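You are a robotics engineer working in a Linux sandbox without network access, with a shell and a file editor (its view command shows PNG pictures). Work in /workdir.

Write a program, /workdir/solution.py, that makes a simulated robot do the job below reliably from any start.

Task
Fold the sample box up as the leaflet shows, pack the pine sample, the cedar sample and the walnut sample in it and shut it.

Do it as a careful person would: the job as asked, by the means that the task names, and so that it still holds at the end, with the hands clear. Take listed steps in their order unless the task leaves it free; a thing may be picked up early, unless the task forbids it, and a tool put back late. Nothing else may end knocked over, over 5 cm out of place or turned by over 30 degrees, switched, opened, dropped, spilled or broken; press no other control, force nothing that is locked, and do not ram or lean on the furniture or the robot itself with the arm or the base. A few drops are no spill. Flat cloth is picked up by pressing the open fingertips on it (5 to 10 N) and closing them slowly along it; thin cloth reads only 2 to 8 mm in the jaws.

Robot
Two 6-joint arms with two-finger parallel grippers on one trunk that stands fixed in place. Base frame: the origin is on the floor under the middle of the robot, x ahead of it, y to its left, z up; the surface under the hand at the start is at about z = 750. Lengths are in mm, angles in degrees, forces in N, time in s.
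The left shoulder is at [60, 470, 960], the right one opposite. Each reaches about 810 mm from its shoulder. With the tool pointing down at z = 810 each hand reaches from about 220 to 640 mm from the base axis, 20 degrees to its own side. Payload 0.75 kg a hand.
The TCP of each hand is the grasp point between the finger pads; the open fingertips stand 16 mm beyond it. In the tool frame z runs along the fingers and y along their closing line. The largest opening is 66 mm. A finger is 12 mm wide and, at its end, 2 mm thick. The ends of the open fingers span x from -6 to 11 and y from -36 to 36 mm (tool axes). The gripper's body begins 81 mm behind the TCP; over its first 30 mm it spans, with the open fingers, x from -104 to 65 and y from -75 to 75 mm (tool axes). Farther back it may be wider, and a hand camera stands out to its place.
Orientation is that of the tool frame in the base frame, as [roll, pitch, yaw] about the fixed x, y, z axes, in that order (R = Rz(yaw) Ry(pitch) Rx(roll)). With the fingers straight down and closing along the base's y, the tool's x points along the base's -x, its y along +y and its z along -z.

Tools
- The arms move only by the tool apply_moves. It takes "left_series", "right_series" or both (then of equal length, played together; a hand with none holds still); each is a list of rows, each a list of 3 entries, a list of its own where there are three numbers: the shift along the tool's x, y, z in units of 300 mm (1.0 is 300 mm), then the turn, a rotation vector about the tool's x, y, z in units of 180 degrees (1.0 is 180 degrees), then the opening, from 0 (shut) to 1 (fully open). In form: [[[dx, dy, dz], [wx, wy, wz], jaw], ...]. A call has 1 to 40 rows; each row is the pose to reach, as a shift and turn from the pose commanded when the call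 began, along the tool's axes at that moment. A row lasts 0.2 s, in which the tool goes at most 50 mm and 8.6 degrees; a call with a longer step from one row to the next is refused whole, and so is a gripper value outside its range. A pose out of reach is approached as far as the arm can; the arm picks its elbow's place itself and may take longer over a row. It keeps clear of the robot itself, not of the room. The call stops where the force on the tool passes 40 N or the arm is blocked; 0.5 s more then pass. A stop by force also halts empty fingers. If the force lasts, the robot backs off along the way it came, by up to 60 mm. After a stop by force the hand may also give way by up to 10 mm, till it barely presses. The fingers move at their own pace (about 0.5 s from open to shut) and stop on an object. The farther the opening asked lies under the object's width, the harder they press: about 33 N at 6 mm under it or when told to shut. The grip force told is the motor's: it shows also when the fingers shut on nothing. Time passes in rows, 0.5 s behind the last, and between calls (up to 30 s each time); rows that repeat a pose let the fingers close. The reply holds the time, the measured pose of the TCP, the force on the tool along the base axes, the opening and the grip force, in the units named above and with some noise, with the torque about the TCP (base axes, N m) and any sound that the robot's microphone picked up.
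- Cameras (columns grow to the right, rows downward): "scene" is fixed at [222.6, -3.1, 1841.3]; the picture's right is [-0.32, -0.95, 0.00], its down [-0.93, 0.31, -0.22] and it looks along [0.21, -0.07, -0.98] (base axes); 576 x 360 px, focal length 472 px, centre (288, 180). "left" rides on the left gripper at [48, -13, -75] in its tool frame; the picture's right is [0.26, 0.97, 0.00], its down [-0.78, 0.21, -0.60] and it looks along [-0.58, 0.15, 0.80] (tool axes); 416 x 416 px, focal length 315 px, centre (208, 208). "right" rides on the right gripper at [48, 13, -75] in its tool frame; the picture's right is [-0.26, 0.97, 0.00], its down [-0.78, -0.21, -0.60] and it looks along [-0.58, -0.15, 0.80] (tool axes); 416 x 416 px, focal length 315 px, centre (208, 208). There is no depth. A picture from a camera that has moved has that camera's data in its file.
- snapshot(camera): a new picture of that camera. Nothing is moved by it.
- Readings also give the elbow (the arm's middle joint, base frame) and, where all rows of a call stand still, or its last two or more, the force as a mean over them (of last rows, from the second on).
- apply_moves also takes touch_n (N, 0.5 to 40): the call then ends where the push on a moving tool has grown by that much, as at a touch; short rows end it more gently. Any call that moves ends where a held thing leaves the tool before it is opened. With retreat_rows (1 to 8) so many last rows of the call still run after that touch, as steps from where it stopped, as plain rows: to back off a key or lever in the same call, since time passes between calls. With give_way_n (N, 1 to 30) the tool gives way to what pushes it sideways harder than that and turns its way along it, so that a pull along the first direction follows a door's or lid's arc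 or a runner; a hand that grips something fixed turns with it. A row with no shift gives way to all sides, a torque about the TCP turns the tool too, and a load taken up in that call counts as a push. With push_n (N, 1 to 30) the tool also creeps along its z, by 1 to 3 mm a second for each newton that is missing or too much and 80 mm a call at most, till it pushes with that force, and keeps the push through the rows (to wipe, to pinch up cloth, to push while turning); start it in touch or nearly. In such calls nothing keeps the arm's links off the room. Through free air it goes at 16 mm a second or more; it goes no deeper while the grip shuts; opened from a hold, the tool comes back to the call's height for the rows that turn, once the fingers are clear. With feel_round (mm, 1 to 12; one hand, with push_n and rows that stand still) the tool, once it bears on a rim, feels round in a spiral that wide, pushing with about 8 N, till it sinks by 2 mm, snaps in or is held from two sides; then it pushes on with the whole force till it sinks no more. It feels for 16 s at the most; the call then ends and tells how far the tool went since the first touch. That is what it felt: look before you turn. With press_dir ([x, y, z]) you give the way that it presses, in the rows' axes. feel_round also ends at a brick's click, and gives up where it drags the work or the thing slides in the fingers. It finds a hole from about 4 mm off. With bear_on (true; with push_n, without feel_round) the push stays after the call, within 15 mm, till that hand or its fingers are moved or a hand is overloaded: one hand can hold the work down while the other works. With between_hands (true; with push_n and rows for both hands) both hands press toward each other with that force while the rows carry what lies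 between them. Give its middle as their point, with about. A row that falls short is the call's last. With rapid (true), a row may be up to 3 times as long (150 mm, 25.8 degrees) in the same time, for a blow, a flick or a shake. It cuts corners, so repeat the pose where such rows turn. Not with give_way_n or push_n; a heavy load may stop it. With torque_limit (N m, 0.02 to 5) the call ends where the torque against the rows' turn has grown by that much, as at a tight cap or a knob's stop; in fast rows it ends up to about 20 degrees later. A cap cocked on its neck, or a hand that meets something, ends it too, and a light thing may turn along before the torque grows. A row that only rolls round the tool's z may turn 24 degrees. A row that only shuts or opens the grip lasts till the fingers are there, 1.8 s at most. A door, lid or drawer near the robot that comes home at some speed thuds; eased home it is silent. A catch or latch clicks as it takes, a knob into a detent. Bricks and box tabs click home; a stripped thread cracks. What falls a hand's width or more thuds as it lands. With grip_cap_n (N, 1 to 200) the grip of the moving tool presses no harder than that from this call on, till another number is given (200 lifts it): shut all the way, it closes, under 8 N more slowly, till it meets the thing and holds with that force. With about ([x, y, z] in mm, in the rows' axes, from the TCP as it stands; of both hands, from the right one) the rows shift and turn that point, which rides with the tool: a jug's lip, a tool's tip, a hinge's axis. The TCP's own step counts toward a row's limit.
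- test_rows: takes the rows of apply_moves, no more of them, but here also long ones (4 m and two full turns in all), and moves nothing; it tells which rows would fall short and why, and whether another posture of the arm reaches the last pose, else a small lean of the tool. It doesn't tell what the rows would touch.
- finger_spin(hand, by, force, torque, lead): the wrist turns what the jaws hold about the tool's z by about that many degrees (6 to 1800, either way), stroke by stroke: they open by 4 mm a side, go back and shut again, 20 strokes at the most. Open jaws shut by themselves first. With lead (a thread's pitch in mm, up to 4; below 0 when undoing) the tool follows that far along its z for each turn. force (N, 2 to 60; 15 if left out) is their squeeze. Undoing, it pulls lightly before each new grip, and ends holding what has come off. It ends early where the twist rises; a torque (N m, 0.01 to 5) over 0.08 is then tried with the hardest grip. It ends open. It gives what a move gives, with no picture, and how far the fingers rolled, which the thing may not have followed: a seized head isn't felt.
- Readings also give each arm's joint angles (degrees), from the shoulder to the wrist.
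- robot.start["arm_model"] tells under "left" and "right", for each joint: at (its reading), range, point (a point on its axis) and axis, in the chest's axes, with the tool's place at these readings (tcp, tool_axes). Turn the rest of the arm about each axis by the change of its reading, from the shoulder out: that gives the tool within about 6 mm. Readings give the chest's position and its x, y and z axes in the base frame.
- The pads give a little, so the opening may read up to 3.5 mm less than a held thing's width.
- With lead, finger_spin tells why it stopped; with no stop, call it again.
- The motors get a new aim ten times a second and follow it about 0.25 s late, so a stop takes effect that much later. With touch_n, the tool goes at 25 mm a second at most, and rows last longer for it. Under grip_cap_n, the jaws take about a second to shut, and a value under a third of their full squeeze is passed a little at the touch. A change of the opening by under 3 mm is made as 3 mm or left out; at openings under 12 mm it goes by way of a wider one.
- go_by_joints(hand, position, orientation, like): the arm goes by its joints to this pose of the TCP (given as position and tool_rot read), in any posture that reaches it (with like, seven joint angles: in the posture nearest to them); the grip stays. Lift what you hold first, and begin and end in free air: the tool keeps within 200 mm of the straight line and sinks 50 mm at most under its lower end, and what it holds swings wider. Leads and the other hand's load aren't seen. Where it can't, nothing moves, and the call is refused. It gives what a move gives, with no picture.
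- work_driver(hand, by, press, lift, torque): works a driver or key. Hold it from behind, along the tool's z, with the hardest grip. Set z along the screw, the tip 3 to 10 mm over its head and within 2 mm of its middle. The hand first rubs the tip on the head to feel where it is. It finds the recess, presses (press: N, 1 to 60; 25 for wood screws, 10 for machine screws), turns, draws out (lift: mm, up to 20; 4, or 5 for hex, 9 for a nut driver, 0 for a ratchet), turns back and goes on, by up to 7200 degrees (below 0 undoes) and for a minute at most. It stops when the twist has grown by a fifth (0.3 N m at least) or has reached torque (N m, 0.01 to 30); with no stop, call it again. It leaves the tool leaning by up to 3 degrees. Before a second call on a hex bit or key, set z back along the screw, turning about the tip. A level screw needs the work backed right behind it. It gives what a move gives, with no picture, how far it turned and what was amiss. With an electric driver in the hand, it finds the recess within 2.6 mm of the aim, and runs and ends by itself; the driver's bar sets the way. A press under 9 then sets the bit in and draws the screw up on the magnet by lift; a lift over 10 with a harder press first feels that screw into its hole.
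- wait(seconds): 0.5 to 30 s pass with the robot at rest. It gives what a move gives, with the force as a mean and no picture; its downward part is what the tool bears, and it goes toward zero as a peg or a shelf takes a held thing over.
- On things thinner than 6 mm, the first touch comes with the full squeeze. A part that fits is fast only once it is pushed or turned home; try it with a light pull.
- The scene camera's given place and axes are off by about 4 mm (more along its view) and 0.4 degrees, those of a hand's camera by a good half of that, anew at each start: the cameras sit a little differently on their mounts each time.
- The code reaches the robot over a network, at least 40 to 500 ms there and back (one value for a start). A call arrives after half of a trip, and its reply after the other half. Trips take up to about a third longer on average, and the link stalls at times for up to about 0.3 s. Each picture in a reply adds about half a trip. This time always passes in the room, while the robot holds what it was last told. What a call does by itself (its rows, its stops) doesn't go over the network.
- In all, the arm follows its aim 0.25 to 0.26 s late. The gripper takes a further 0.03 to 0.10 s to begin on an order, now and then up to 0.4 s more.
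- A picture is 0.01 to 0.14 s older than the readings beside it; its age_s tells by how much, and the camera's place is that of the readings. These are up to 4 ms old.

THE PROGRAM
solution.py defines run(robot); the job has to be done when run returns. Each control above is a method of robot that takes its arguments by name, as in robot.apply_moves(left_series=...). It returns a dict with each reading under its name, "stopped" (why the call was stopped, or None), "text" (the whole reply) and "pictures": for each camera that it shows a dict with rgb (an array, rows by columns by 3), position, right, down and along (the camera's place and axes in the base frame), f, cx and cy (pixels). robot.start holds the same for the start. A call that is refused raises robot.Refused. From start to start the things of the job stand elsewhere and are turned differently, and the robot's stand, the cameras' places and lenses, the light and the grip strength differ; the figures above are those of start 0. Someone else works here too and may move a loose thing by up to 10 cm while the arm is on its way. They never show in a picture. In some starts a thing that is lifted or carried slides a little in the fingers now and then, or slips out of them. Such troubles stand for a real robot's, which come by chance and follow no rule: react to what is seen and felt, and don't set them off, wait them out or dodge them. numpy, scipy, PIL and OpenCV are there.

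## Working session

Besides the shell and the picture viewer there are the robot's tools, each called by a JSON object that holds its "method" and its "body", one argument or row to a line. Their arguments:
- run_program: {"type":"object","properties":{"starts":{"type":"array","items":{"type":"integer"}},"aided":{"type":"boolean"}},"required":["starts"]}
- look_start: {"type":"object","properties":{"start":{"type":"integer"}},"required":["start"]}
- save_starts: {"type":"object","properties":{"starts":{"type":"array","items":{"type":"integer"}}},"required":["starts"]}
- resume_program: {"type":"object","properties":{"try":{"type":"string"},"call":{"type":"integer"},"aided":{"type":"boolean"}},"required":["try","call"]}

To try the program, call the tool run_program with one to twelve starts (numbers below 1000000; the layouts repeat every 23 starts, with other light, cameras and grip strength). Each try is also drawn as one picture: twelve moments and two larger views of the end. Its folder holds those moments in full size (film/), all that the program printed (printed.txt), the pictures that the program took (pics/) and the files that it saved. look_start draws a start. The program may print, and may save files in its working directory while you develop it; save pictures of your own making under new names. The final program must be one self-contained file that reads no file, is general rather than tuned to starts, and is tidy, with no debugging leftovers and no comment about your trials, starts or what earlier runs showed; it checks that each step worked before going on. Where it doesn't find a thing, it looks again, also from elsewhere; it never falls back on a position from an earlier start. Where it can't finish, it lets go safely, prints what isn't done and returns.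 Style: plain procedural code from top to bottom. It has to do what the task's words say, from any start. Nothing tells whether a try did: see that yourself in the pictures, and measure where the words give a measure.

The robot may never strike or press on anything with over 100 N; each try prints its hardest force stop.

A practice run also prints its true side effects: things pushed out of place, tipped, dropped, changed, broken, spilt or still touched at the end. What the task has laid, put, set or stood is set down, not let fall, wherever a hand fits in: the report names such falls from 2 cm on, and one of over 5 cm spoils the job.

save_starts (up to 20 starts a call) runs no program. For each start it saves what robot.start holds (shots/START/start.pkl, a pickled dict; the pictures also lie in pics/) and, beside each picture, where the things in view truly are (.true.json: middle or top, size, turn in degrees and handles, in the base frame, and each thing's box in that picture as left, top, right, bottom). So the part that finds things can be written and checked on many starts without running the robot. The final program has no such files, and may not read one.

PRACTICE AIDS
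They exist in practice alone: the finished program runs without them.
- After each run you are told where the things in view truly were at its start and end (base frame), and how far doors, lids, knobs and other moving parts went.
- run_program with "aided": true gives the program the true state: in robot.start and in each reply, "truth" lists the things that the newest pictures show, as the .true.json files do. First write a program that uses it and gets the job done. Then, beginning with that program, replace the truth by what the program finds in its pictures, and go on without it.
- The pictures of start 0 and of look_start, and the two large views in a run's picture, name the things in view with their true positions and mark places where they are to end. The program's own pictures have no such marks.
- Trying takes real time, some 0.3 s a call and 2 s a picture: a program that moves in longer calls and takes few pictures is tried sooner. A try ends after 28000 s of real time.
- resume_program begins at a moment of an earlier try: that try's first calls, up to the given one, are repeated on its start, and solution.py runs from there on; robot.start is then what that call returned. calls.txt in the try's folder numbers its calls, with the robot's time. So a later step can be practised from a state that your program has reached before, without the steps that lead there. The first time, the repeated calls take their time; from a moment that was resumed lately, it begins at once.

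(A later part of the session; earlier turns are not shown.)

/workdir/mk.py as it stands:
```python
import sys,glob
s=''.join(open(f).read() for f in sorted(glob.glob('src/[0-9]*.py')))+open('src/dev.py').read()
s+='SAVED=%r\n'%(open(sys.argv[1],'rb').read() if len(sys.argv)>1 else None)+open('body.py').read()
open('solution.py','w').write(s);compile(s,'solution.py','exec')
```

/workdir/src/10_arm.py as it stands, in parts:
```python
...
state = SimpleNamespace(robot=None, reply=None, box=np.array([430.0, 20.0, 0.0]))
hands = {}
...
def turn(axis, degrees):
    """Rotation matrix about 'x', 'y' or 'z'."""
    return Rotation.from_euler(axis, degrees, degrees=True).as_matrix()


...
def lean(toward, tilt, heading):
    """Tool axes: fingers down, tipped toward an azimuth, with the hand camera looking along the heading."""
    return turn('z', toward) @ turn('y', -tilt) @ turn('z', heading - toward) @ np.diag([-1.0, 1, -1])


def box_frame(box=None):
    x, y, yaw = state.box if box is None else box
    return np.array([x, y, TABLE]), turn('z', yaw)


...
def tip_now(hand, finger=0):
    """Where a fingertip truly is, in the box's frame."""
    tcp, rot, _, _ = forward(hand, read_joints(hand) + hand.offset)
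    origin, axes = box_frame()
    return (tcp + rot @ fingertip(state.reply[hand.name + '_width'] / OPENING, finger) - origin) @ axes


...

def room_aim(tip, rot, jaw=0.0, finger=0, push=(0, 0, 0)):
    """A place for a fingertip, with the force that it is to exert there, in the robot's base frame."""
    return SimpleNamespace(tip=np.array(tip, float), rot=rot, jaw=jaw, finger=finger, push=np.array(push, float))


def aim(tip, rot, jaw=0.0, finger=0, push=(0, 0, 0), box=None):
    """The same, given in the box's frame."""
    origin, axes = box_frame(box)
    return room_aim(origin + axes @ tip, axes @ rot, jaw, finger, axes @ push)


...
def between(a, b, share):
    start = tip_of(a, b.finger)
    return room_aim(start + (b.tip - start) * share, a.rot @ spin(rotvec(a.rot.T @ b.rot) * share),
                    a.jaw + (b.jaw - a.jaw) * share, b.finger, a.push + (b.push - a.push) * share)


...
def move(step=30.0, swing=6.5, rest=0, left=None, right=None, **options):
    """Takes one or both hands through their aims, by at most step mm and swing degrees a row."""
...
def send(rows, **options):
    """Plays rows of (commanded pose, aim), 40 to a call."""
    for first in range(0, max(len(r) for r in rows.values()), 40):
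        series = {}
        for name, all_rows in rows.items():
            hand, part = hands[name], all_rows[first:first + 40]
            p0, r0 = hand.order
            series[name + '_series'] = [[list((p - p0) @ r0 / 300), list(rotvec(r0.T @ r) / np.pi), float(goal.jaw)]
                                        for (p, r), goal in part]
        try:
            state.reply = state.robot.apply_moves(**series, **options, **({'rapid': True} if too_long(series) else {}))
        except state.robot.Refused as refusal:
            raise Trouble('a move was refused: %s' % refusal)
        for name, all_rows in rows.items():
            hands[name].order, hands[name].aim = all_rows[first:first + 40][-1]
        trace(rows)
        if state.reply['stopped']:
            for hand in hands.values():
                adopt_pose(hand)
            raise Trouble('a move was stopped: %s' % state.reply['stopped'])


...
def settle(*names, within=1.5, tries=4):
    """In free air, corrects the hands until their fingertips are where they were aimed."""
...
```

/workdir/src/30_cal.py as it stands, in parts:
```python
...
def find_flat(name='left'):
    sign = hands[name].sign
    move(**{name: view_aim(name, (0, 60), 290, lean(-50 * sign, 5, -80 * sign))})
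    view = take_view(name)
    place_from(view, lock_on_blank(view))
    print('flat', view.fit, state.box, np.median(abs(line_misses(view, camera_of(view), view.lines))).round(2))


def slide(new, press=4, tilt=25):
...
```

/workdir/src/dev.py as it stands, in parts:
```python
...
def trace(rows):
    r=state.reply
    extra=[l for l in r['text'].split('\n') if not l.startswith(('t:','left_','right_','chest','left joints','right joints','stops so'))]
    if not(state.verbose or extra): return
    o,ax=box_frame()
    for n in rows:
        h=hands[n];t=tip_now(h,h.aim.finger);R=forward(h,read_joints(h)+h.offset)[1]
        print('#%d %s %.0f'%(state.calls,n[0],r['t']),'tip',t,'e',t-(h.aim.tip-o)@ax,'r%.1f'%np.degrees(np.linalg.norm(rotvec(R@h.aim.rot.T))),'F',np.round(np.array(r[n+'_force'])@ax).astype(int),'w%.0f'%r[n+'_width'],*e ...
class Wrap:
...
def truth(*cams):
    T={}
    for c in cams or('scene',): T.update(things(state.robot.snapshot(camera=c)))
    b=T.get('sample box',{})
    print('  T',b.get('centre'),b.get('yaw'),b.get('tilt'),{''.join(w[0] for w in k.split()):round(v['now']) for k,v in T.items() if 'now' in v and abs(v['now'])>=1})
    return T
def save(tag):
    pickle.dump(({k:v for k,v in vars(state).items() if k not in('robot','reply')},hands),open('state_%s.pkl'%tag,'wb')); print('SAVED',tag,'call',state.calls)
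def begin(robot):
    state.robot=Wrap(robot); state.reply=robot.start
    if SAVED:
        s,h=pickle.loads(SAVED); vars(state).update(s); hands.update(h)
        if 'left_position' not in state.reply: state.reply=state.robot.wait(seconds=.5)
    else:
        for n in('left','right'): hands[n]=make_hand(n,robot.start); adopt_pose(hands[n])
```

{"method": "resume_program", "body": {
  "try": "019_start0",
  "call": 51,
  "aided": true
}}

```text
start 0: the program ran to its end; ended at 82 s after 18 calls; force stops 0; side effects: sample box is still touched; picture: runs/020_start0/film.png
truly, at the start (base frame, mm): sample box middle [456.0, 33.0, 751.0], turned -10.0 degrees; pine sample middle [325.0, -287.0, 763.0], turned -91.0 degrees; sample box inside top [456.0, 35.0, 753.0], turned -10.0 degrees; cedar sample middle [509.0, -255.0, 763.0], turned -90.0 degrees; walnut sample middle [571.0, -342.0, 763.0], turned -80.0 degrees; sample box left side middle [346.0, 53.0, 751.0], turned to 0.0 degrees (shut 90.0, open 0.0); sample box left back ear middle [367.0, 168.0, 751.0], turned to 0.0 degrees (shut 90.0, open 0.0); sample box left front ear middle [325.0, -62.0, 751.0], turned to -0.0 degrees (shut 90.0, open 0.0); sample box inner wall middle [425.0, -139.0, 751.0], turned to 0.0 degrees (shut 90.0, open 0.0); sample box wall top middle [430.0, -111.0, 751.0], turned to -0.0 degrees (shut 90.0, open 0.0); sample box back wall middle [477.0, 149.0, 751.0], turned to -0.0 degrees (shut 90.0, open 0.0); sample box front wall middle [435.0, -82.0, 751.0], turned to -0.0 degrees (shut 90.0, open 0.0); sample box right front ear middle [545.0, -103.0, 751.0], turned to -0.0 degrees (shut 90.0, open 0.0); sample box right side middle [566.0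, 13.0, 751.0], turned to 0.0 degrees (shut 90.0, open 0.0); sample box left lid wing middle [398.0, 280.0, 751.0], turned to 0.0 degrees (shut 90.0, open 0.0); sample box right back ear middle [587.0, 128.0, 751.0], turned to 0.0 degrees (shut 90.0, open 0.0)
truly, at the end (base frame, mm): sample box middle [384.0, 50.0, 751.0], turned -2.0 degrees; pine sample middle [325.0, -287.0, 763.0], turned -91.0 degrees; sample box inside top [384.0, 51.0, 753.0], turned -2.0 degrees; cedar sample middle [509.0, -255.0, 763.0], turned -90.0 degrees; walnut sample middle [571.0, -342.0, 763.0], turned -80.0 degrees; sample box left side middle [272.0, 52.0, 752.0], turned to 0.1 degrees (shut 90.0, open 0.0); sample box right side middle [494.0, 47.0, 761.0], turned to 20.8 degrees (shut 90.0, open 0.0); sample box back wall middle [387.0, 167.0, 751.0], turned to 0.1 degrees (shut 90.0, open 0.0); sample box left back ear middle [275.0, 169.0, 752.0], turned to 0.1 degrees (shut 90.0, open 0.0); sample box front wall middle [381.0, -68.0, 752.0], turned to 0.1 degrees (shut 90.0, open 0.0); sample box right back ear middle [497.0, 163.0, 761.0], turned to 0.0 degrees (shut 90.0, open 0.0); sample box right front ear middle [491.0, -71.0, 761.0], turned to 0.0 degrees (shut 90.0, open 0.0); sample box left front ear middle [269.0, -65.0, 752.0], turned to 0.0 degrees (shut 90.0, open 0.0); sample box wall top middle [380.0, -97.0, 752.0], turned to -0.0 degrees (shut 90.0, open 0.0); sample box inner wall middle [379.0, -125.0, 752.0], turned to -0.0 degrees (shut 90.0, open 0.0); sample box lid middle [390.0, 279.0, 752.0], turned to -0.1 degrees (shut 90.0, open 0.0)
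truly, parts that move: sample box left side turns from 90 (shut) to 0 (open) degrees: 0 at the start, 0 to 0.1 on the way, 0.1 at the end; sample box left back ear turns from 90 (shut) to 0 (open) degrees: 0 at the start, 0 to 0.1 on the way, 0.1 at the end; sample box left front ear turns from 90 (shut) to 0 (open) degrees: -0 at the start, -0 to -0 on the way, 0 at the end; sample box inner wall turns from 90 (shut) to 0 (open) degrees: 0 at the start, 0 to 0 on the way, -0 at the end; sample box wall top turns from 90 (shut) to 0 (open) degrees: -0 at the start, -0 to -0 on the way, -0 at the end; sample box back wall turns from 90 (shut) to 0 (open) degrees: -0 at the start, -0 to 0.1 on the way, 0.1 at the end; sample box front wall turns from 90 (shut) to 0 (open) degrees: -0 at the start, -0 to 0.1 on the way, 0.1 at the end; sample box right front ear turns from 90 (shut) to 0 (open) degrees: -0 at the start, -0 to -0 on the way, 0 at the end
#52 l 68 tip [144.8  21.   62. ] e [-0.2  1.   2. ] r0.1 F [-13   8   1] w66
#52 r 68 tip [-35.6  19.1  41.1] e [-0.6 -0.9  1.1] r0.1 F [ -6 -10   3] w0
#53 l 70 tip [145.1  21.1  12.6] e [0.1 1.1 0.6] r0.1 F [-5  3  3] w66
#53 r 70 tip [-35.7  19.4  12.7] e [-0.7 -0.6  0.7] r0.1 F [-7 -9  4] w0
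#54 l 71 tip [145.8  21.2   3.3] e [0.8 1.2 1.3] r0.5 F [-9  6  7] w66
#54 r 71 tip [-36.   18.2   6.9] e [-1.  -1.8  1.9] r1.2 F [ -8 -13  24] w0
#55 l 72 tip [138.9  23.    3.5] e [1.4 3.  1.5] r0.3 F [15 -5  0] w66
#56 l 73 tip [137.3  22.1   3.1] e [-0.2  2.1  1.1] r0.6 F [8 6 6] w66
#56 r 73 tip [-36.   18.6   6.7] e [-1.  -1.4  1.7] r0.9 F [-11 -12  25] w0
  T [385.0, 47.0, 751.0] -2.0 0 {}
#58 l 74 tip [135.4  24.    8.2] e [-1.6  4.  -2.6] r0.9 F [16  1 -5] w66
  T [383.0, 49.0, 751.0] -2.0 0 {'rs': 6}
#60 l 76 tip [133.4  24.5  18.1] e [-1.5  4.5 -1.4] r1.0 F [27 -6 -6] w66
  T [383.0, 49.0, 751.0] -1.0 0 {'rs': 17}
#62 l 77 tip [130.   24.3  26.9] e [-1.4  4.3 -0.6] r1.3 F [22 -3 -4] w66
  T [383.0, 49.0, 751.0] -1.0 0 {'rs': 28}
#64 l 79 tip [118.4  22.9  41.6] e [-5.3  2.9  3.5] r1.7 F [21  0  4] w66
  T [383.0, 49.0, 751.0] -1.0 0 {'rs': 48}
#66 l 80 tip [69.1 -8.5 32.5] e [-44.2 -28.5  -6.7] r6.1 F [ 9 -7 -5] w66
  T [384.0, 49.0, 751.0] -1.0 0 {'rs': 21}
#68 l 82 tip [66.8 -4.3 40.9] e [-34.3 -24.3  -2.7] r4.9 F [12 -9 -5] w66
  T [384.0, 50.0, 751.0] -2.0 0 {'rs': 21}
```

```bash
cd /workdir
python3 - <<'EOF'
s=open('/workdir/src/10_arm.py').read()
s=s.replace('''def room_aim(tip, rot, jaw=0.0, finger=0, push=(0, 0, 0)):
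    """A place for a fingertip, with the force that it is to exert there, in the robot's base frame."""
    return SimpleNamespace(tip=np.array(tip, float), rot=rot, jaw=jaw, finger=finger, push=np.array(push, float))


def aim(tip, rot, jaw=0.0, finger=0, push=(0, 0, 0), box=None):
    """The same, given in the box's frame."""
    origin, axes = box_frame(box)
    return room_aim(origin + axes @ tip, axes @ rot, jaw, finger, axes @ push)
''','''def room_aim(tip, rot, jaw=0.0, finger=0, push=(0, 0, 0), shut=False):
    """A place for a fingertip, with the force that it is to exert there, in the robot's base frame.

    With shut, the jaws are told to close fully, and jaw is the opening at which the work will stop them.
    """
    return SimpleNamespace(tip=np.array(tip, float), rot=rot, jaw=jaw, finger=finger, push=np.array(push, float),
                           shut=shut)


def aim(tip, rot, jaw=0.0, finger=0, push=(0, 0, 0), shut=False, box=None):
    """The same, given in the box's frame."""
    origin, axes = box_frame(box)
    return room_aim(origin + axes @ tip, axes @ rot, jaw, finger, axes @ push, shut)
''')
s=s.replace("a.push + (b.push - a.push) * share)","a.push + (b.push - a.push) * share, b.shut)")
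s=s.replace("float(goal.jaw)]","0.0 if goal.shut else float(goal.jaw)]")
open('/workdir/src/10_arm.py','w').write(s)
s=open('/workdir/src/dev.py').read()
s=s.replace("'w%.0f'%r[n+'_width']","'w%.1f/%.0f'%(r[n+'_width'],r[n+'_finger_force'])")
s=s.replace("hands.update(h)\n","hands.update(h)\n        for x in hands.values(): vars(x.aim).setdefault('shut',False)\n")
open('/workdir/src/dev.py','w').write(s)
EOF
cat > body.py <<'EOF'
def run(robot):
    begin(robot)
    def onehand(hinge,out,Lf,name,flip):
        B=turn('z',out); hinge=np.array([*hinge,0.])
        def g(a,w,rho,Fz=0,z=3,shut=False):
            R=B@turn('y',-rho)@lean(0,0,flip); f=-1 if (R@[0,1,0])@B[:,0]>0 else 1
            return aim(hinge+B@[-a,0,z],R,w/66,f,push=(0,0,-Fz),shut=shut)
        a=17
        move(left=g(a,66,-3,0,70)); move(left=g(a,66,-3,0,14),step=12); settle('left',within=2)
        move(left=g(a,66,-3.3,16),step=4)
        move(left=g(a,a+Lf,-3.3,16,shut=True),rest=3,grip_cap_n=14); truth()
        for th in(10,20,30,40,50,60,70):
            t=np.radians(th);d=np.array([Lf*np.cos(t)+a,Lf*np.sin(t)-2.5])
            move(left=g(a,np.linalg.norm(d),np.degrees(np.arctan2(d[1],d[0])),18,shut=True),swing=3)
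            print(tip_now(hands['left'],-hands['left'].aim.finger))
            if th%20==0 or th==70:
                if truth().get(name,{'now':th})['now']<th/3: break
        move(left=g(a,66,40,0,10)); move(left=g(a,66,20,0,70)); truth()
    onehand((81.6,245),0,43.6,'right lid wing',-90)
    save('w')
    onehand((0,316),90,42.7,'lid flap',-90)
EOF
python3 mk.py runs/019_start0/state_slid.pkl
```

```text
(no output)
```

{"method": "resume_program", "body": {
  "try": "019_start0",
  "call": 51,
  "aided": true
}}

```text
start 0: the program ran to its end; ended at 99 s after 30 calls; force stops 0; side effects: none; picture: runs/021_start0/film.png
truly, at the start (base frame, mm): sample box middle [456.0, 33.0, 751.0], turned -10.0 degrees; pine sample middle [325.0, -287.0, 763.0], turned -91.0 degrees; sample box inside top [456.0, 35.0, 753.0], turned -10.0 degrees; cedar sample middle [509.0, -255.0, 763.0], turned -90.0 degrees; walnut sample middle [571.0, -342.0, 763.0], turned -80.0 degrees; sample box left side middle [346.0, 53.0, 751.0], turned to 0.0 degrees (shut 90.0, open 0.0); sample box left back ear middle [367.0, 168.0, 751.0], turned to 0.0 degrees (shut 90.0, open 0.0); sample box left front ear middle [325.0, -62.0, 751.0], turned to -0.0 degrees (shut 90.0, open 0.0); sample box inner wall middle [425.0, -139.0, 751.0], turned to 0.0 degrees (shut 90.0, open 0.0); sample box wall top middle [430.0, -111.0, 751.0], turned to -0.0 degrees (shut 90.0, open 0.0); sample box back wall middle [477.0, 149.0, 751.0], turned to -0.0 degrees (shut 90.0, open 0.0); sample box front wall middle [435.0, -82.0, 751.0], turned to -0.0 degrees (shut 90.0, open 0.0); sample box right front ear middle [545.0, -103.0, 751.0], turned to -0.0 degrees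 (shut 90.0, open 0.0); sample box right side middle [566.0, 13.0, 751.0], turned to 0.0 degrees (shut 90.0, open 0.0); sample box left lid wing middle [398.0, 280.0, 751.0], turned to 0.0 degrees (shut 90.0, open 0.0); sample box right back ear middle [587.0, 128.0, 751.0], turned to 0.0 degrees (shut 90.0, open 0.0)
truly, at the end (base frame, mm): sample box middle [371.0, 30.0, 751.0], turned -1.0 degrees; pine sample middle [325.0, -287.0, 763.0], turned -91.0 degrees; sample box inside top [371.0, 32.0, 753.0], turned -1.0 degrees; cedar sample middle [509.0, -255.0, 763.0], turned -90.0 degrees; walnut sample middle [571.0, -342.0, 763.0], turned -80.0 degrees; sample box lid flap middle [378.0, 365.0, 759.0], turned to 22.0 degrees (shut 90.0, open 0.0); sample box front wall middle [369.0, -87.0, 752.0], turned to 0.1 degrees (shut 90.0, open 0.0); sample box wall top middle [368.0, -116.0, 752.0], turned to 0.0 degrees (shut 90.0, open 0.0); sample box inner wall middle [368.0, -144.0, 752.0], turned to 0.0 degrees (shut 90.0, open 0.0); sample box right front ear middle [481.0, -90.0, 752.0], turned to 0.1 degrees (shut 90.0, open 0.0); sample box left front ear middle [257.0, -85.0, 752.0], turned to 0.1 degrees (shut 90.0, open 0.0); sample box lid middle [376.0, 259.0, 752.0], turned to -0.2 degrees (shut 90.0, open 0.0); sample box right side middle [484.0, 28.0, 752.0], turned to 0.0 degrees (shut 90.0, open 0.0); sample box left side middle [259.0, 32.0, 752.0], turned to 0.1 degrees (shut 90.0, open 0.0); sample box right lid wing middle [478.0, 261.0, 752.0], turned to 0.2 degrees (shut 90.0, open 0.0); sample box left lid wing middle [274.0, 265.0, 752.0], turned to 0.3 degrees (shut 90.0, open 0.0)
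truly, parts that move: sample box left side turns from 90 (shut) to 0 (open) degrees: 0 at the start, 0 to 0.1 on the way, 0.1 at the end; sample box left back ear turns from 90 (shut) to 0 (open) degrees: 0 at the start, 0 to 0 on the way, 0 at the end; sample box left front ear turns from 90 (shut) to 0 (open) degrees: -0 at the start, -0 to 0.1 on the way, 0.1 at the end; sample box inner wall turns from 90 (shut) to 0 (open) degrees: 0 at the start, 0 to 0 on the way, 0 at the end; sample box wall top turns from 90 (shut) to 0 (open) degrees: -0 at the start, -0 to -0 on the way, 0 at the end; sample box back wall turns from 90 (shut) to 0 (open) degrees: -0 at the start, -0.1 to -0 on the way, -0 at the end; sample box front wall turns from 90 (shut) to 0 (open) degrees: -0 at the start, -0 to 0.1 on the way, 0.1 at the end; sample box right front ear turns from 90 (shut) to 0 (open) degrees: -0 at the start, -0 to 0.1 on the way, 0.1 at the end
#52 l 68 tip [ 63.8 247.5  70.8] e [-0.8  2.5  0.8] r0.1 F [-9  4  1] w65.9/0
#53 l 70 tip [ 63.9 245.2  14.7] e [-0.7  0.2  0.7] r0.4 F [1 0 3] w65.9/0
#54 l 71 tip [ 63.6 246.6   4.3] e [-1.   1.6  1.3] r0.5 F [-17   8  23] w64.2/0
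#55 l 72 tip [ 72.8 246.3   3.1] e [8.2 1.3 0.1] r0.9 F [12 -3 13] w52.3/12
  T [385.0, 47.0, 752.0] -2.0 0 {}
#57 l 74 tip [ 70.8 246.9   3.4] e [6.2 1.9 0.4] r0.4 F [10 -4  9] w50.4/12
[121.  247.2   7.7]
#58 l 75 tip [ 72.4 247.5   3.6] e [7.8 2.5 0.6] r0.8 F [ 5 -2 10] w35.5/0
[107.2 247.7  10.6]
  T [381.0, 48.0, 752.0] -1.0 0 {}
#60 l 77 tip [ 62.7 245.4  10. ] e [-1.9  0.4 -0. ] r1.1 F [ 5 -4 -6] w64.3/0
#61 l 78 tip [ 65.4 245.4  70.5] e [0.8 0.4 0.5] r0.4 F [-1  0 -5] w64.3/0
  T [378.0, 47.0, 751.0] 0.0 0 {}
SAVED w call 62
#63 l 82 tip [ -0.6 299.3  70.8] e [-0.6  0.3  0.8] r0.0 F [ 8 -2 -4] w64.3/0
#64 l 83 tip [ -1.5 299.7  13.4] e [-1.5  0.7 -0.6] r0.2 F [1 0 3] w64.3/0
#65 l 85 tip [ -3.9 301.1   4. ] e [-3.9  2.1  1. ] r0.8 F [-5 -1 28] w64.2/0
#66 l 86 tip [ -2.3 315.    2.9] e [-2.3 16.  -0.1] r1.4 F [-9  8 26] w49.1/9
  T [379.0, 53.0, 752.0] 0.0 0 {}
#68 l 87 tip [ -2.2 314.8   2.8] e [-2.2 15.8 -0.2] r1.7 F [-8  9 25] w48.6/12
[ -3.1 363.2   7.2]
#69 l 89 tip [ -2.3 314.7   3.4] e [-2.3 15.7  0.4] r1.6 F [-6  8 23] w48.0/12
[ -3.1 361.6  13.8]
  T [379.0, 52.0, 752.0] 0.0 0 {'lf': 18}
#71 l 91 tip [ -2.2 314.5   3.6] e [-2.2 15.5  0.6] r2.0 F [-7 10 23] w47.4/12
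[ -3.  359.   19.8]
#72 l 92 tip [ -1.  318.1   4.4] e [-1.  19.1  1.4] r2.1 F [-1  7 17] w40.0/7
[ -1.9 353.6  22.8]
  T [378.0, 48.0, 752.0] 0.0 0 {'lf': 31}
#74 l 94 tip [ -1.1 317.3   4.2] e [-1.1 18.3  1.2] r2.4 F [-3 11 20] w39.8/13
[ -1.9 350.1  26.7]
#75 l 95 tip [ -0.9 314.2   4.2] e [-0.9 15.2  1.2] r2.5 F [-5 10 21] w39.8/12
[ -1.7 343.9  30.6]
  T [378.0, 45.0, 752.0] 0.0 0 {'lf': 45}
#77 l 96 tip [ -1.2 313.7   4.7] e [-1.2 14.7  1.7] r2.6 F [-2 12 23] w39.7/12
[ -1.8 339.4  34.9]
  T [378.0, 45.0, 752.0] 0.0 0 {'lf': 53}
#79 l 98 tip [ -1.6 298.2   9.8] e [-1.6 -0.8 -0.2] r0.4 F [ 5 -5 -5] w65.9/0
#80 l 99 tip [  0.1 299.1  70.4] e [0.1 0.1 0.4] r0.3 F [ 7 -4 -4] w65.9/0
  T [371.0, 30.0, 751.0] -1.0 0 {'lf': 22}
```

```bash
cd /workdir
cat > src/40_fold.py <<'EOF'

# ---------------------------------------------------------------- folding

SPRING_BACK = 31.0         # degrees that a crease gives back
CREASE = 2.7               # N mm that a crease resists with, for each mm of its length


def resting(goal):
    """The same aim without its push."""
    return room_aim(goal.tip, goal.rot, goal.jaw, goal.finger, shut=goal.shut)


def raised(goal, height):
    return room_aim(goal.tip + [0, 0, height], goal.rot, goal.jaw, goal.finger, shut=goal.shut)


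def pressing(spot, rot, force, jaw=0.0, side=(0, 0)):
    """The aim at which the fingertips bear on the card at a spot of the box."""
    return aim((*spot, 3 + 4.7 * abs(rot[2, 0])), rot, jaw, push=(*side, -force))


def let_off(name, height=70):
    """Takes the push off a hand and lifts it straight up from where it is."""
    hand = hands[name]
    origin, axes = box_frame()
    here = room_aim(origin + axes @ tip_now(hand, hand.aim.finger), hand.aim.rot, hand.aim.jaw, hand.aim.finger)
    move(**{name: [raised(here, 1), raised(here, 12), raised(here, height)]})


def fold_flap(hinge, outward, length, width, rot, spot, hold_rot, target=90):
    """The right hand holds the card down while a finger of the left lifts a flap that lies flat and folds it."""
    left, axes, hinge = hands['left'], turn('z', outward), np.array([*hinge, 0.0])
    finger = 1 if rot[:, 1] @ axes[:, 0] > 0 else -1
    corner, moment = 4.7 * abs(rot[2, 0]), CREASE * width

    def at(u, z, push=(0, 0), jaw=1.0):
        return aim(hinge + axes @ [u, 0, z + corner], rot, jaw, finger, axes @ [push[0], 0, push[1]])

    def where():
        u, _, z = (tip_now(left, finger) - hinge) @ axes
        return np.array([u, z - corner])

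    def ray(angle):
        along = np.array([np.cos(np.radians(angle)), np.sin(np.radians(angle))])
        return along, np.array([-along[1], along[0]])

    def on_rim(angle):
        along, across = ray(angle)
        return at(*([0, 1.5] + along * length - across * 1.5),
                  -15 * along + across * moment / length * min(1, angle / SPRING_BACK))

    def behind(angle, rest):
        along, across = ray(angle)
        place = [0, 1.5] - across * 1.5 + (along * length - ray(72)[0] * 9 if angle < 72 else along * (length - 9))
        way = ray(180 - min(90 - angle, 25))[0]
        size = moment * np.clip((angle - rest) / SPRING_BACK, 0, 1) / (length - (9 if angle > 72 else 0)) / (way @ across)
        return at(*place, way * size, 1.0 if angle < 60 else 0.45)

    hold = pressing(spot, hold_rot, 18)
    move(left=at(length + 7, 65), right=raised(hold, 60))
    move(left=[at(length + 7, 10), at(length + 7, 0, (0, -4))], right=[raised(hold, 10), hold], step=12)
    move(left=[at(length, 0, (-4, -4)), at(length, 0, (-15, -3))], step=4, rest=1)
    move(left=[on_rim(angle) for angle in range(5, 51, 5)])
    print('rim', where(), np.hypot(*where()))
    move(left=[at(*(ray(30)[0] * length), (-4, 2)), at(length + 6, 14), at(length + 5, 4)], step=8)
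    truth()
    move(left=[behind(angle, 20) for angle in np.arange(20, target + SPRING_BACK - 7, 7)])
    for k in range(3):
        u, z = where()
        angle = np.degrees(np.arctan2(z - 1.5, u) + 1.5 / np.hypot(u, z))
        print('angle', angle); truth()
        move(left=behind(target + SPRING_BACK + 4 * k - 4, 20))
    move(left=[behind(target + 15, target), behind(target, target), at(14, length - 6), at(14, 75)], step=12)
    truth()

EOF
cat > body.py <<'EOF'
def run(robot):
    begin(robot)
    A=np.array([400,60,0.])
    state.verbose=False
    for k in range(3):
        d=A-state.box
        if abs(d[:2]).max()<5 and abs(d[2])<1.5: break
        b=state.box.copy(); slide(b+d/.7); state.box=A.copy(); find_flat()
    truth(); save('A'); state.verbose=True
    Rh=lean(75,30,75)
    fold_flap((86.5,40),0,50.8,179,turn('y',14)@lean(-90,35,-90),(0,40),Rh)
    let_off('right'); save('far')
    fold_flap((-86.5,40),180,50.8,179,turn('y',-14)@lean(-90,30,-90),(0,40),Rh)
    let_off('right'); save('near')
EOF
python3 mk.py runs/019_start0/state_slid.pkl
cat > p.sh <<'EOF'
#!/bin/bash
cat $(ls -d /workdir/runs/* | tail -1)/printed.txt | head -${1:-200}
EOF
chmod +x p.sh
```

```text
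(no output)
```

{"method": "resume_program", "body": {
  "try": "019_start0",
  "call": 51,
  "aided": true
}}

```text
start 0: the program crashed; ended at 96 s after 24 calls; force stops 0; side effects: none; picture: runs/022_start0/film.png
truly, at the start (base frame, mm): sample box middle [456.0, 33.0, 751.0], turned -10.0 degrees; pine sample middle [325.0, -287.0, 763.0], turned -91.0 degrees; sample box inside top [456.0, 35.0, 753.0], turned -10.0 degrees; cedar sample middle [509.0, -255.0, 763.0], turned -90.0 degrees; walnut sample middle [571.0, -342.0, 763.0], turned -80.0 degrees; sample box left side middle [346.0, 53.0, 751.0], turned to 0.0 degrees (shut 90.0, open 0.0); sample box left back ear middle [367.0, 168.0, 751.0], turned to 0.0 degrees (shut 90.0, open 0.0); sample box left front ear middle [325.0, -62.0, 751.0], turned to -0.0 degrees (shut 90.0, open 0.0); sample box inner wall middle [425.0, -139.0, 751.0], turned to 0.0 degrees (shut 90.0, open 0.0); sample box wall top middle [430.0, -111.0, 751.0], turned to -0.0 degrees (shut 90.0, open 0.0); sample box back wall middle [477.0, 149.0, 751.0], turned to -0.0 degrees (shut 90.0, open 0.0); sample box front wall middle [435.0, -82.0, 751.0], turned to -0.0 degrees (shut 90.0, open 0.0); sample box right front ear middle [545.0, -103.0, 751.0], turned to -0.0 degrees (shut 90.0, open 0.0); sample box right side middle [566.0, 13.0, 751.0], turned to 0.0 degrees (shut 90.0, open 0.0); sample box left lid wing middle [398.0, 280.0, 751.0], turned to 0.0 degrees (shut 90.0, open 0.0); sample box right back ear middle [587.0, 128.0, 751.0], turned to 0.0 degrees (shut 90.0, open 0.0)
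truly, at the end (base frame, mm): sample box middle [396.0, 57.0, 751.0], turned -3.0 degrees; pine sample middle [325.0, -287.0, 763.0], turned -91.0 degrees; sample box inside top [396.0, 59.0, 753.0], turned -3.0 degrees; cedar sample middle [509.0, -255.0, 763.0], turned -90.0 degrees; walnut sample middle [571.0, -342.0, 763.0], turned -80.0 degrees; sample box back wall middle [402.0, 174.0, 752.0], turned to 0.0 degrees (shut 90.0, open 0.0); sample box left back ear middle [290.0, 180.0, 752.0], turned to 0.1 degrees (shut 90.0, open 0.0); sample box left side middle [284.0, 63.0, 752.0], turned to 0.4 degrees (shut 90.0, open 0.0); sample box right back ear middle [514.0, 168.0, 755.0], turned to 0.1 degrees (shut 90.0, open 0.0); sample box lid middle [408.0, 286.0, 752.0], turned to -0.0 degrees (shut 90.0, open 0.0); sample box right side middle [508.0, 51.0, 754.0], turned to 6.7 degrees (shut 90.0, open 0.0); sample box left lid wing middle [306.0, 295.0, 752.0], turned to 0.2 degrees (shut 90.0, open 0.0); sample box left front ear middle [278.0, -54.0, 752.0], turned to 0.1 degrees (shut 90.0, open 0.0); sample box right lid wing middle [510.0, 284.0, 752.0], turned to 0.2 degrees (shut 90.0, open 0.0); sample box front wall middle [389.0, -60.0, 752.0], turned to 0.2 degrees (shut 90.0, open 0.0); sample box wall top middle [388.0, -89.0, 752.0], turned to -0.1 degrees (shut 90.0, open 0.0)
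truly, parts that move: sample box left side turns from 90 (shut) to 0 (open) degrees: 0 at the start, 0 to 0.4 on the way, 0.4 at the end; sample box left back ear turns from 90 (shut) to 0 (open) degrees: 0 at the start, 0 to 0.1 on the way, 0.1 at the end; sample box left front ear turns from 90 (shut) to 0 (open) degrees: -0 at the start, -0 to 0.1 on the way, 0.1 at the end; sample box inner wall turns from 90 (shut) to 0 (open) degrees: 0 at the start, 0 to 0 on the way, -0 at the end; sample box wall top turns from 90 (shut) to 0 (open) degrees: -0 at the start, -0.1 to -0 on the way, -0.1 at the end; sample box back wall turns from 90 (shut) to 0 (open) degrees: -0 at the start, -0 to 0.3 on the way, 0 at the end; sample box front wall turns from 90 (shut) to 0 (open) degrees: -0 at the start, -0 to 0.5 on the way, 0.2 at the end; sample box right front ear turns from 90 (shut) to 0 (open) degrees: -0 at the start, -0 to -0 on the way, -0 at the end
8  10] w65.1/0
#60 r 78 tip [-2.6 37.2  6.4] e [-2.6 -2.8  1. ] r1.1 F [ -8 -13  25] w0.0/26
#61 l 79 tip [135.2  42.7   3.9] e [-2.1  2.7  1.2] r0.7 F [17  1  2] w66.1/0
#62 l 82 tip [76.5 19.2 20.5] e [-43.8 -20.8 -21.6] r6.6 F [ 20 -12  -7] w65.9/0
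rim [-10.   17.9] 20.506990246159376
#63 l 84 tip [143.1  40.6   7.2] e [0.8 0.6 0.6] r0.7 F [ 2 -2  3] w65.9/0
  T [390.0, 58.0, 751.0] -3.0 0 {'rs': 6}
#65 l 88 tip [50.4 36.2 31.6] e [-22.5  -3.8 -12. ] r3.8 F [13 -3 -3] w30.1/0
angle 144.51067898946795
  T [388.0, 59.0, 751.0] -3.0 0 {'rs': 7}
#67 l 88 tip [49.3 36.9 29.6] e [-19.6  -3.1 -12.4] r3.7 F [12 -3 -4] w30.1/0
angle 147.44573540544098
  T [388.0, 59.0, 751.0] -3.0 0 {'rs': 7}
#69 l 89 tip [40.5 34.9 24.3] e [-25.8  -5.1 -16.4] r4.4 F [10 -6 -6] w30.1/0
angle 157.97869772653317
  T [388.0, 59.0, 751.0] -3.0 0 {'rs': 7}
#71 l 90 tip [39.1 33.7 23.9] e [-24.7  -6.3 -15.3] r4.4 F [ 8 -5 -6] w30.1/0
#72 l 92 tip [100.6  41.   76.2] e [ 0.1  1.  -1.4] r0.2 F [ 0  1 -5] w65.9/0
  T [396.0, 57.0, 751.0] -3.0 0 {'rs': 7}
#74 r 94 tip [-1.4 40.  74.4] e [ 0.6 -1.1 -2.4] r0.4 F [ 0  0 -6] w0.0/25
SAVED far call 74
#75 l 96 tip [-45.2  81.4  76.5] e [99.1 41.4  9.2] r16.3 F [ 7 -5 -4] w65.9/0 stopped in row 7 (left hand): the arm was blocked (hand on the other arm); the commanded pose is now the measured one
#75 r 96 tip [-77.9  71.4  63.9] e [-77.9  31.4  -1.4] r10.6 F [-7 -5 -3] w0.0/26 stopped in row 7 (left hand): the arm was blocked (hand on the other arm); the commanded pose is now the measured one
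Traceback (most recent call last):
  File "solution.py", line 607, in run
    fold_flap((-86.5,40),180,50.8,179,turn('y',-14)@lean(-90,30,-90),(0,40),Rh)
    ~~~~~~~~~^^^^^^^^^^^^^^^^^^^^^^^^^^^^^^^^^^^^^^^^^^^^^^^^^^^^^^^^^^^^^^^^^^
  File "solution.py", line 541, in fold_flap
    move(left=at(length + 7, 65), right=raised(hold, 60))
    ~~~~^^^^^^^^^^^^^^^^^^^^^^^^^^^^^^^^^^^^^^^^^^^^^^^^^
  File "solution.py", line 194, in move
    send(rows, **options)
    ~~~~^^^^^^^^^^^^^^^^^
  File "solution.py", line 216, in send
    raise Trouble('a move was stopped: %s' % state.reply['stopped'])
<run_path>.Trouble: a move was stopped: stopped in row 7 (left hand): the arm was blocked (hand on the other arm); the commanded pose is now the measured one
```

```bash
cd /workdir; ls
```

```text
body.py
kin.py
lib0.py
mk.py
mont.py
off.py
p.sh
pics
rect.py
runs
shots
showlog.py
solution.py
src
start0
tmp
vis.py
```

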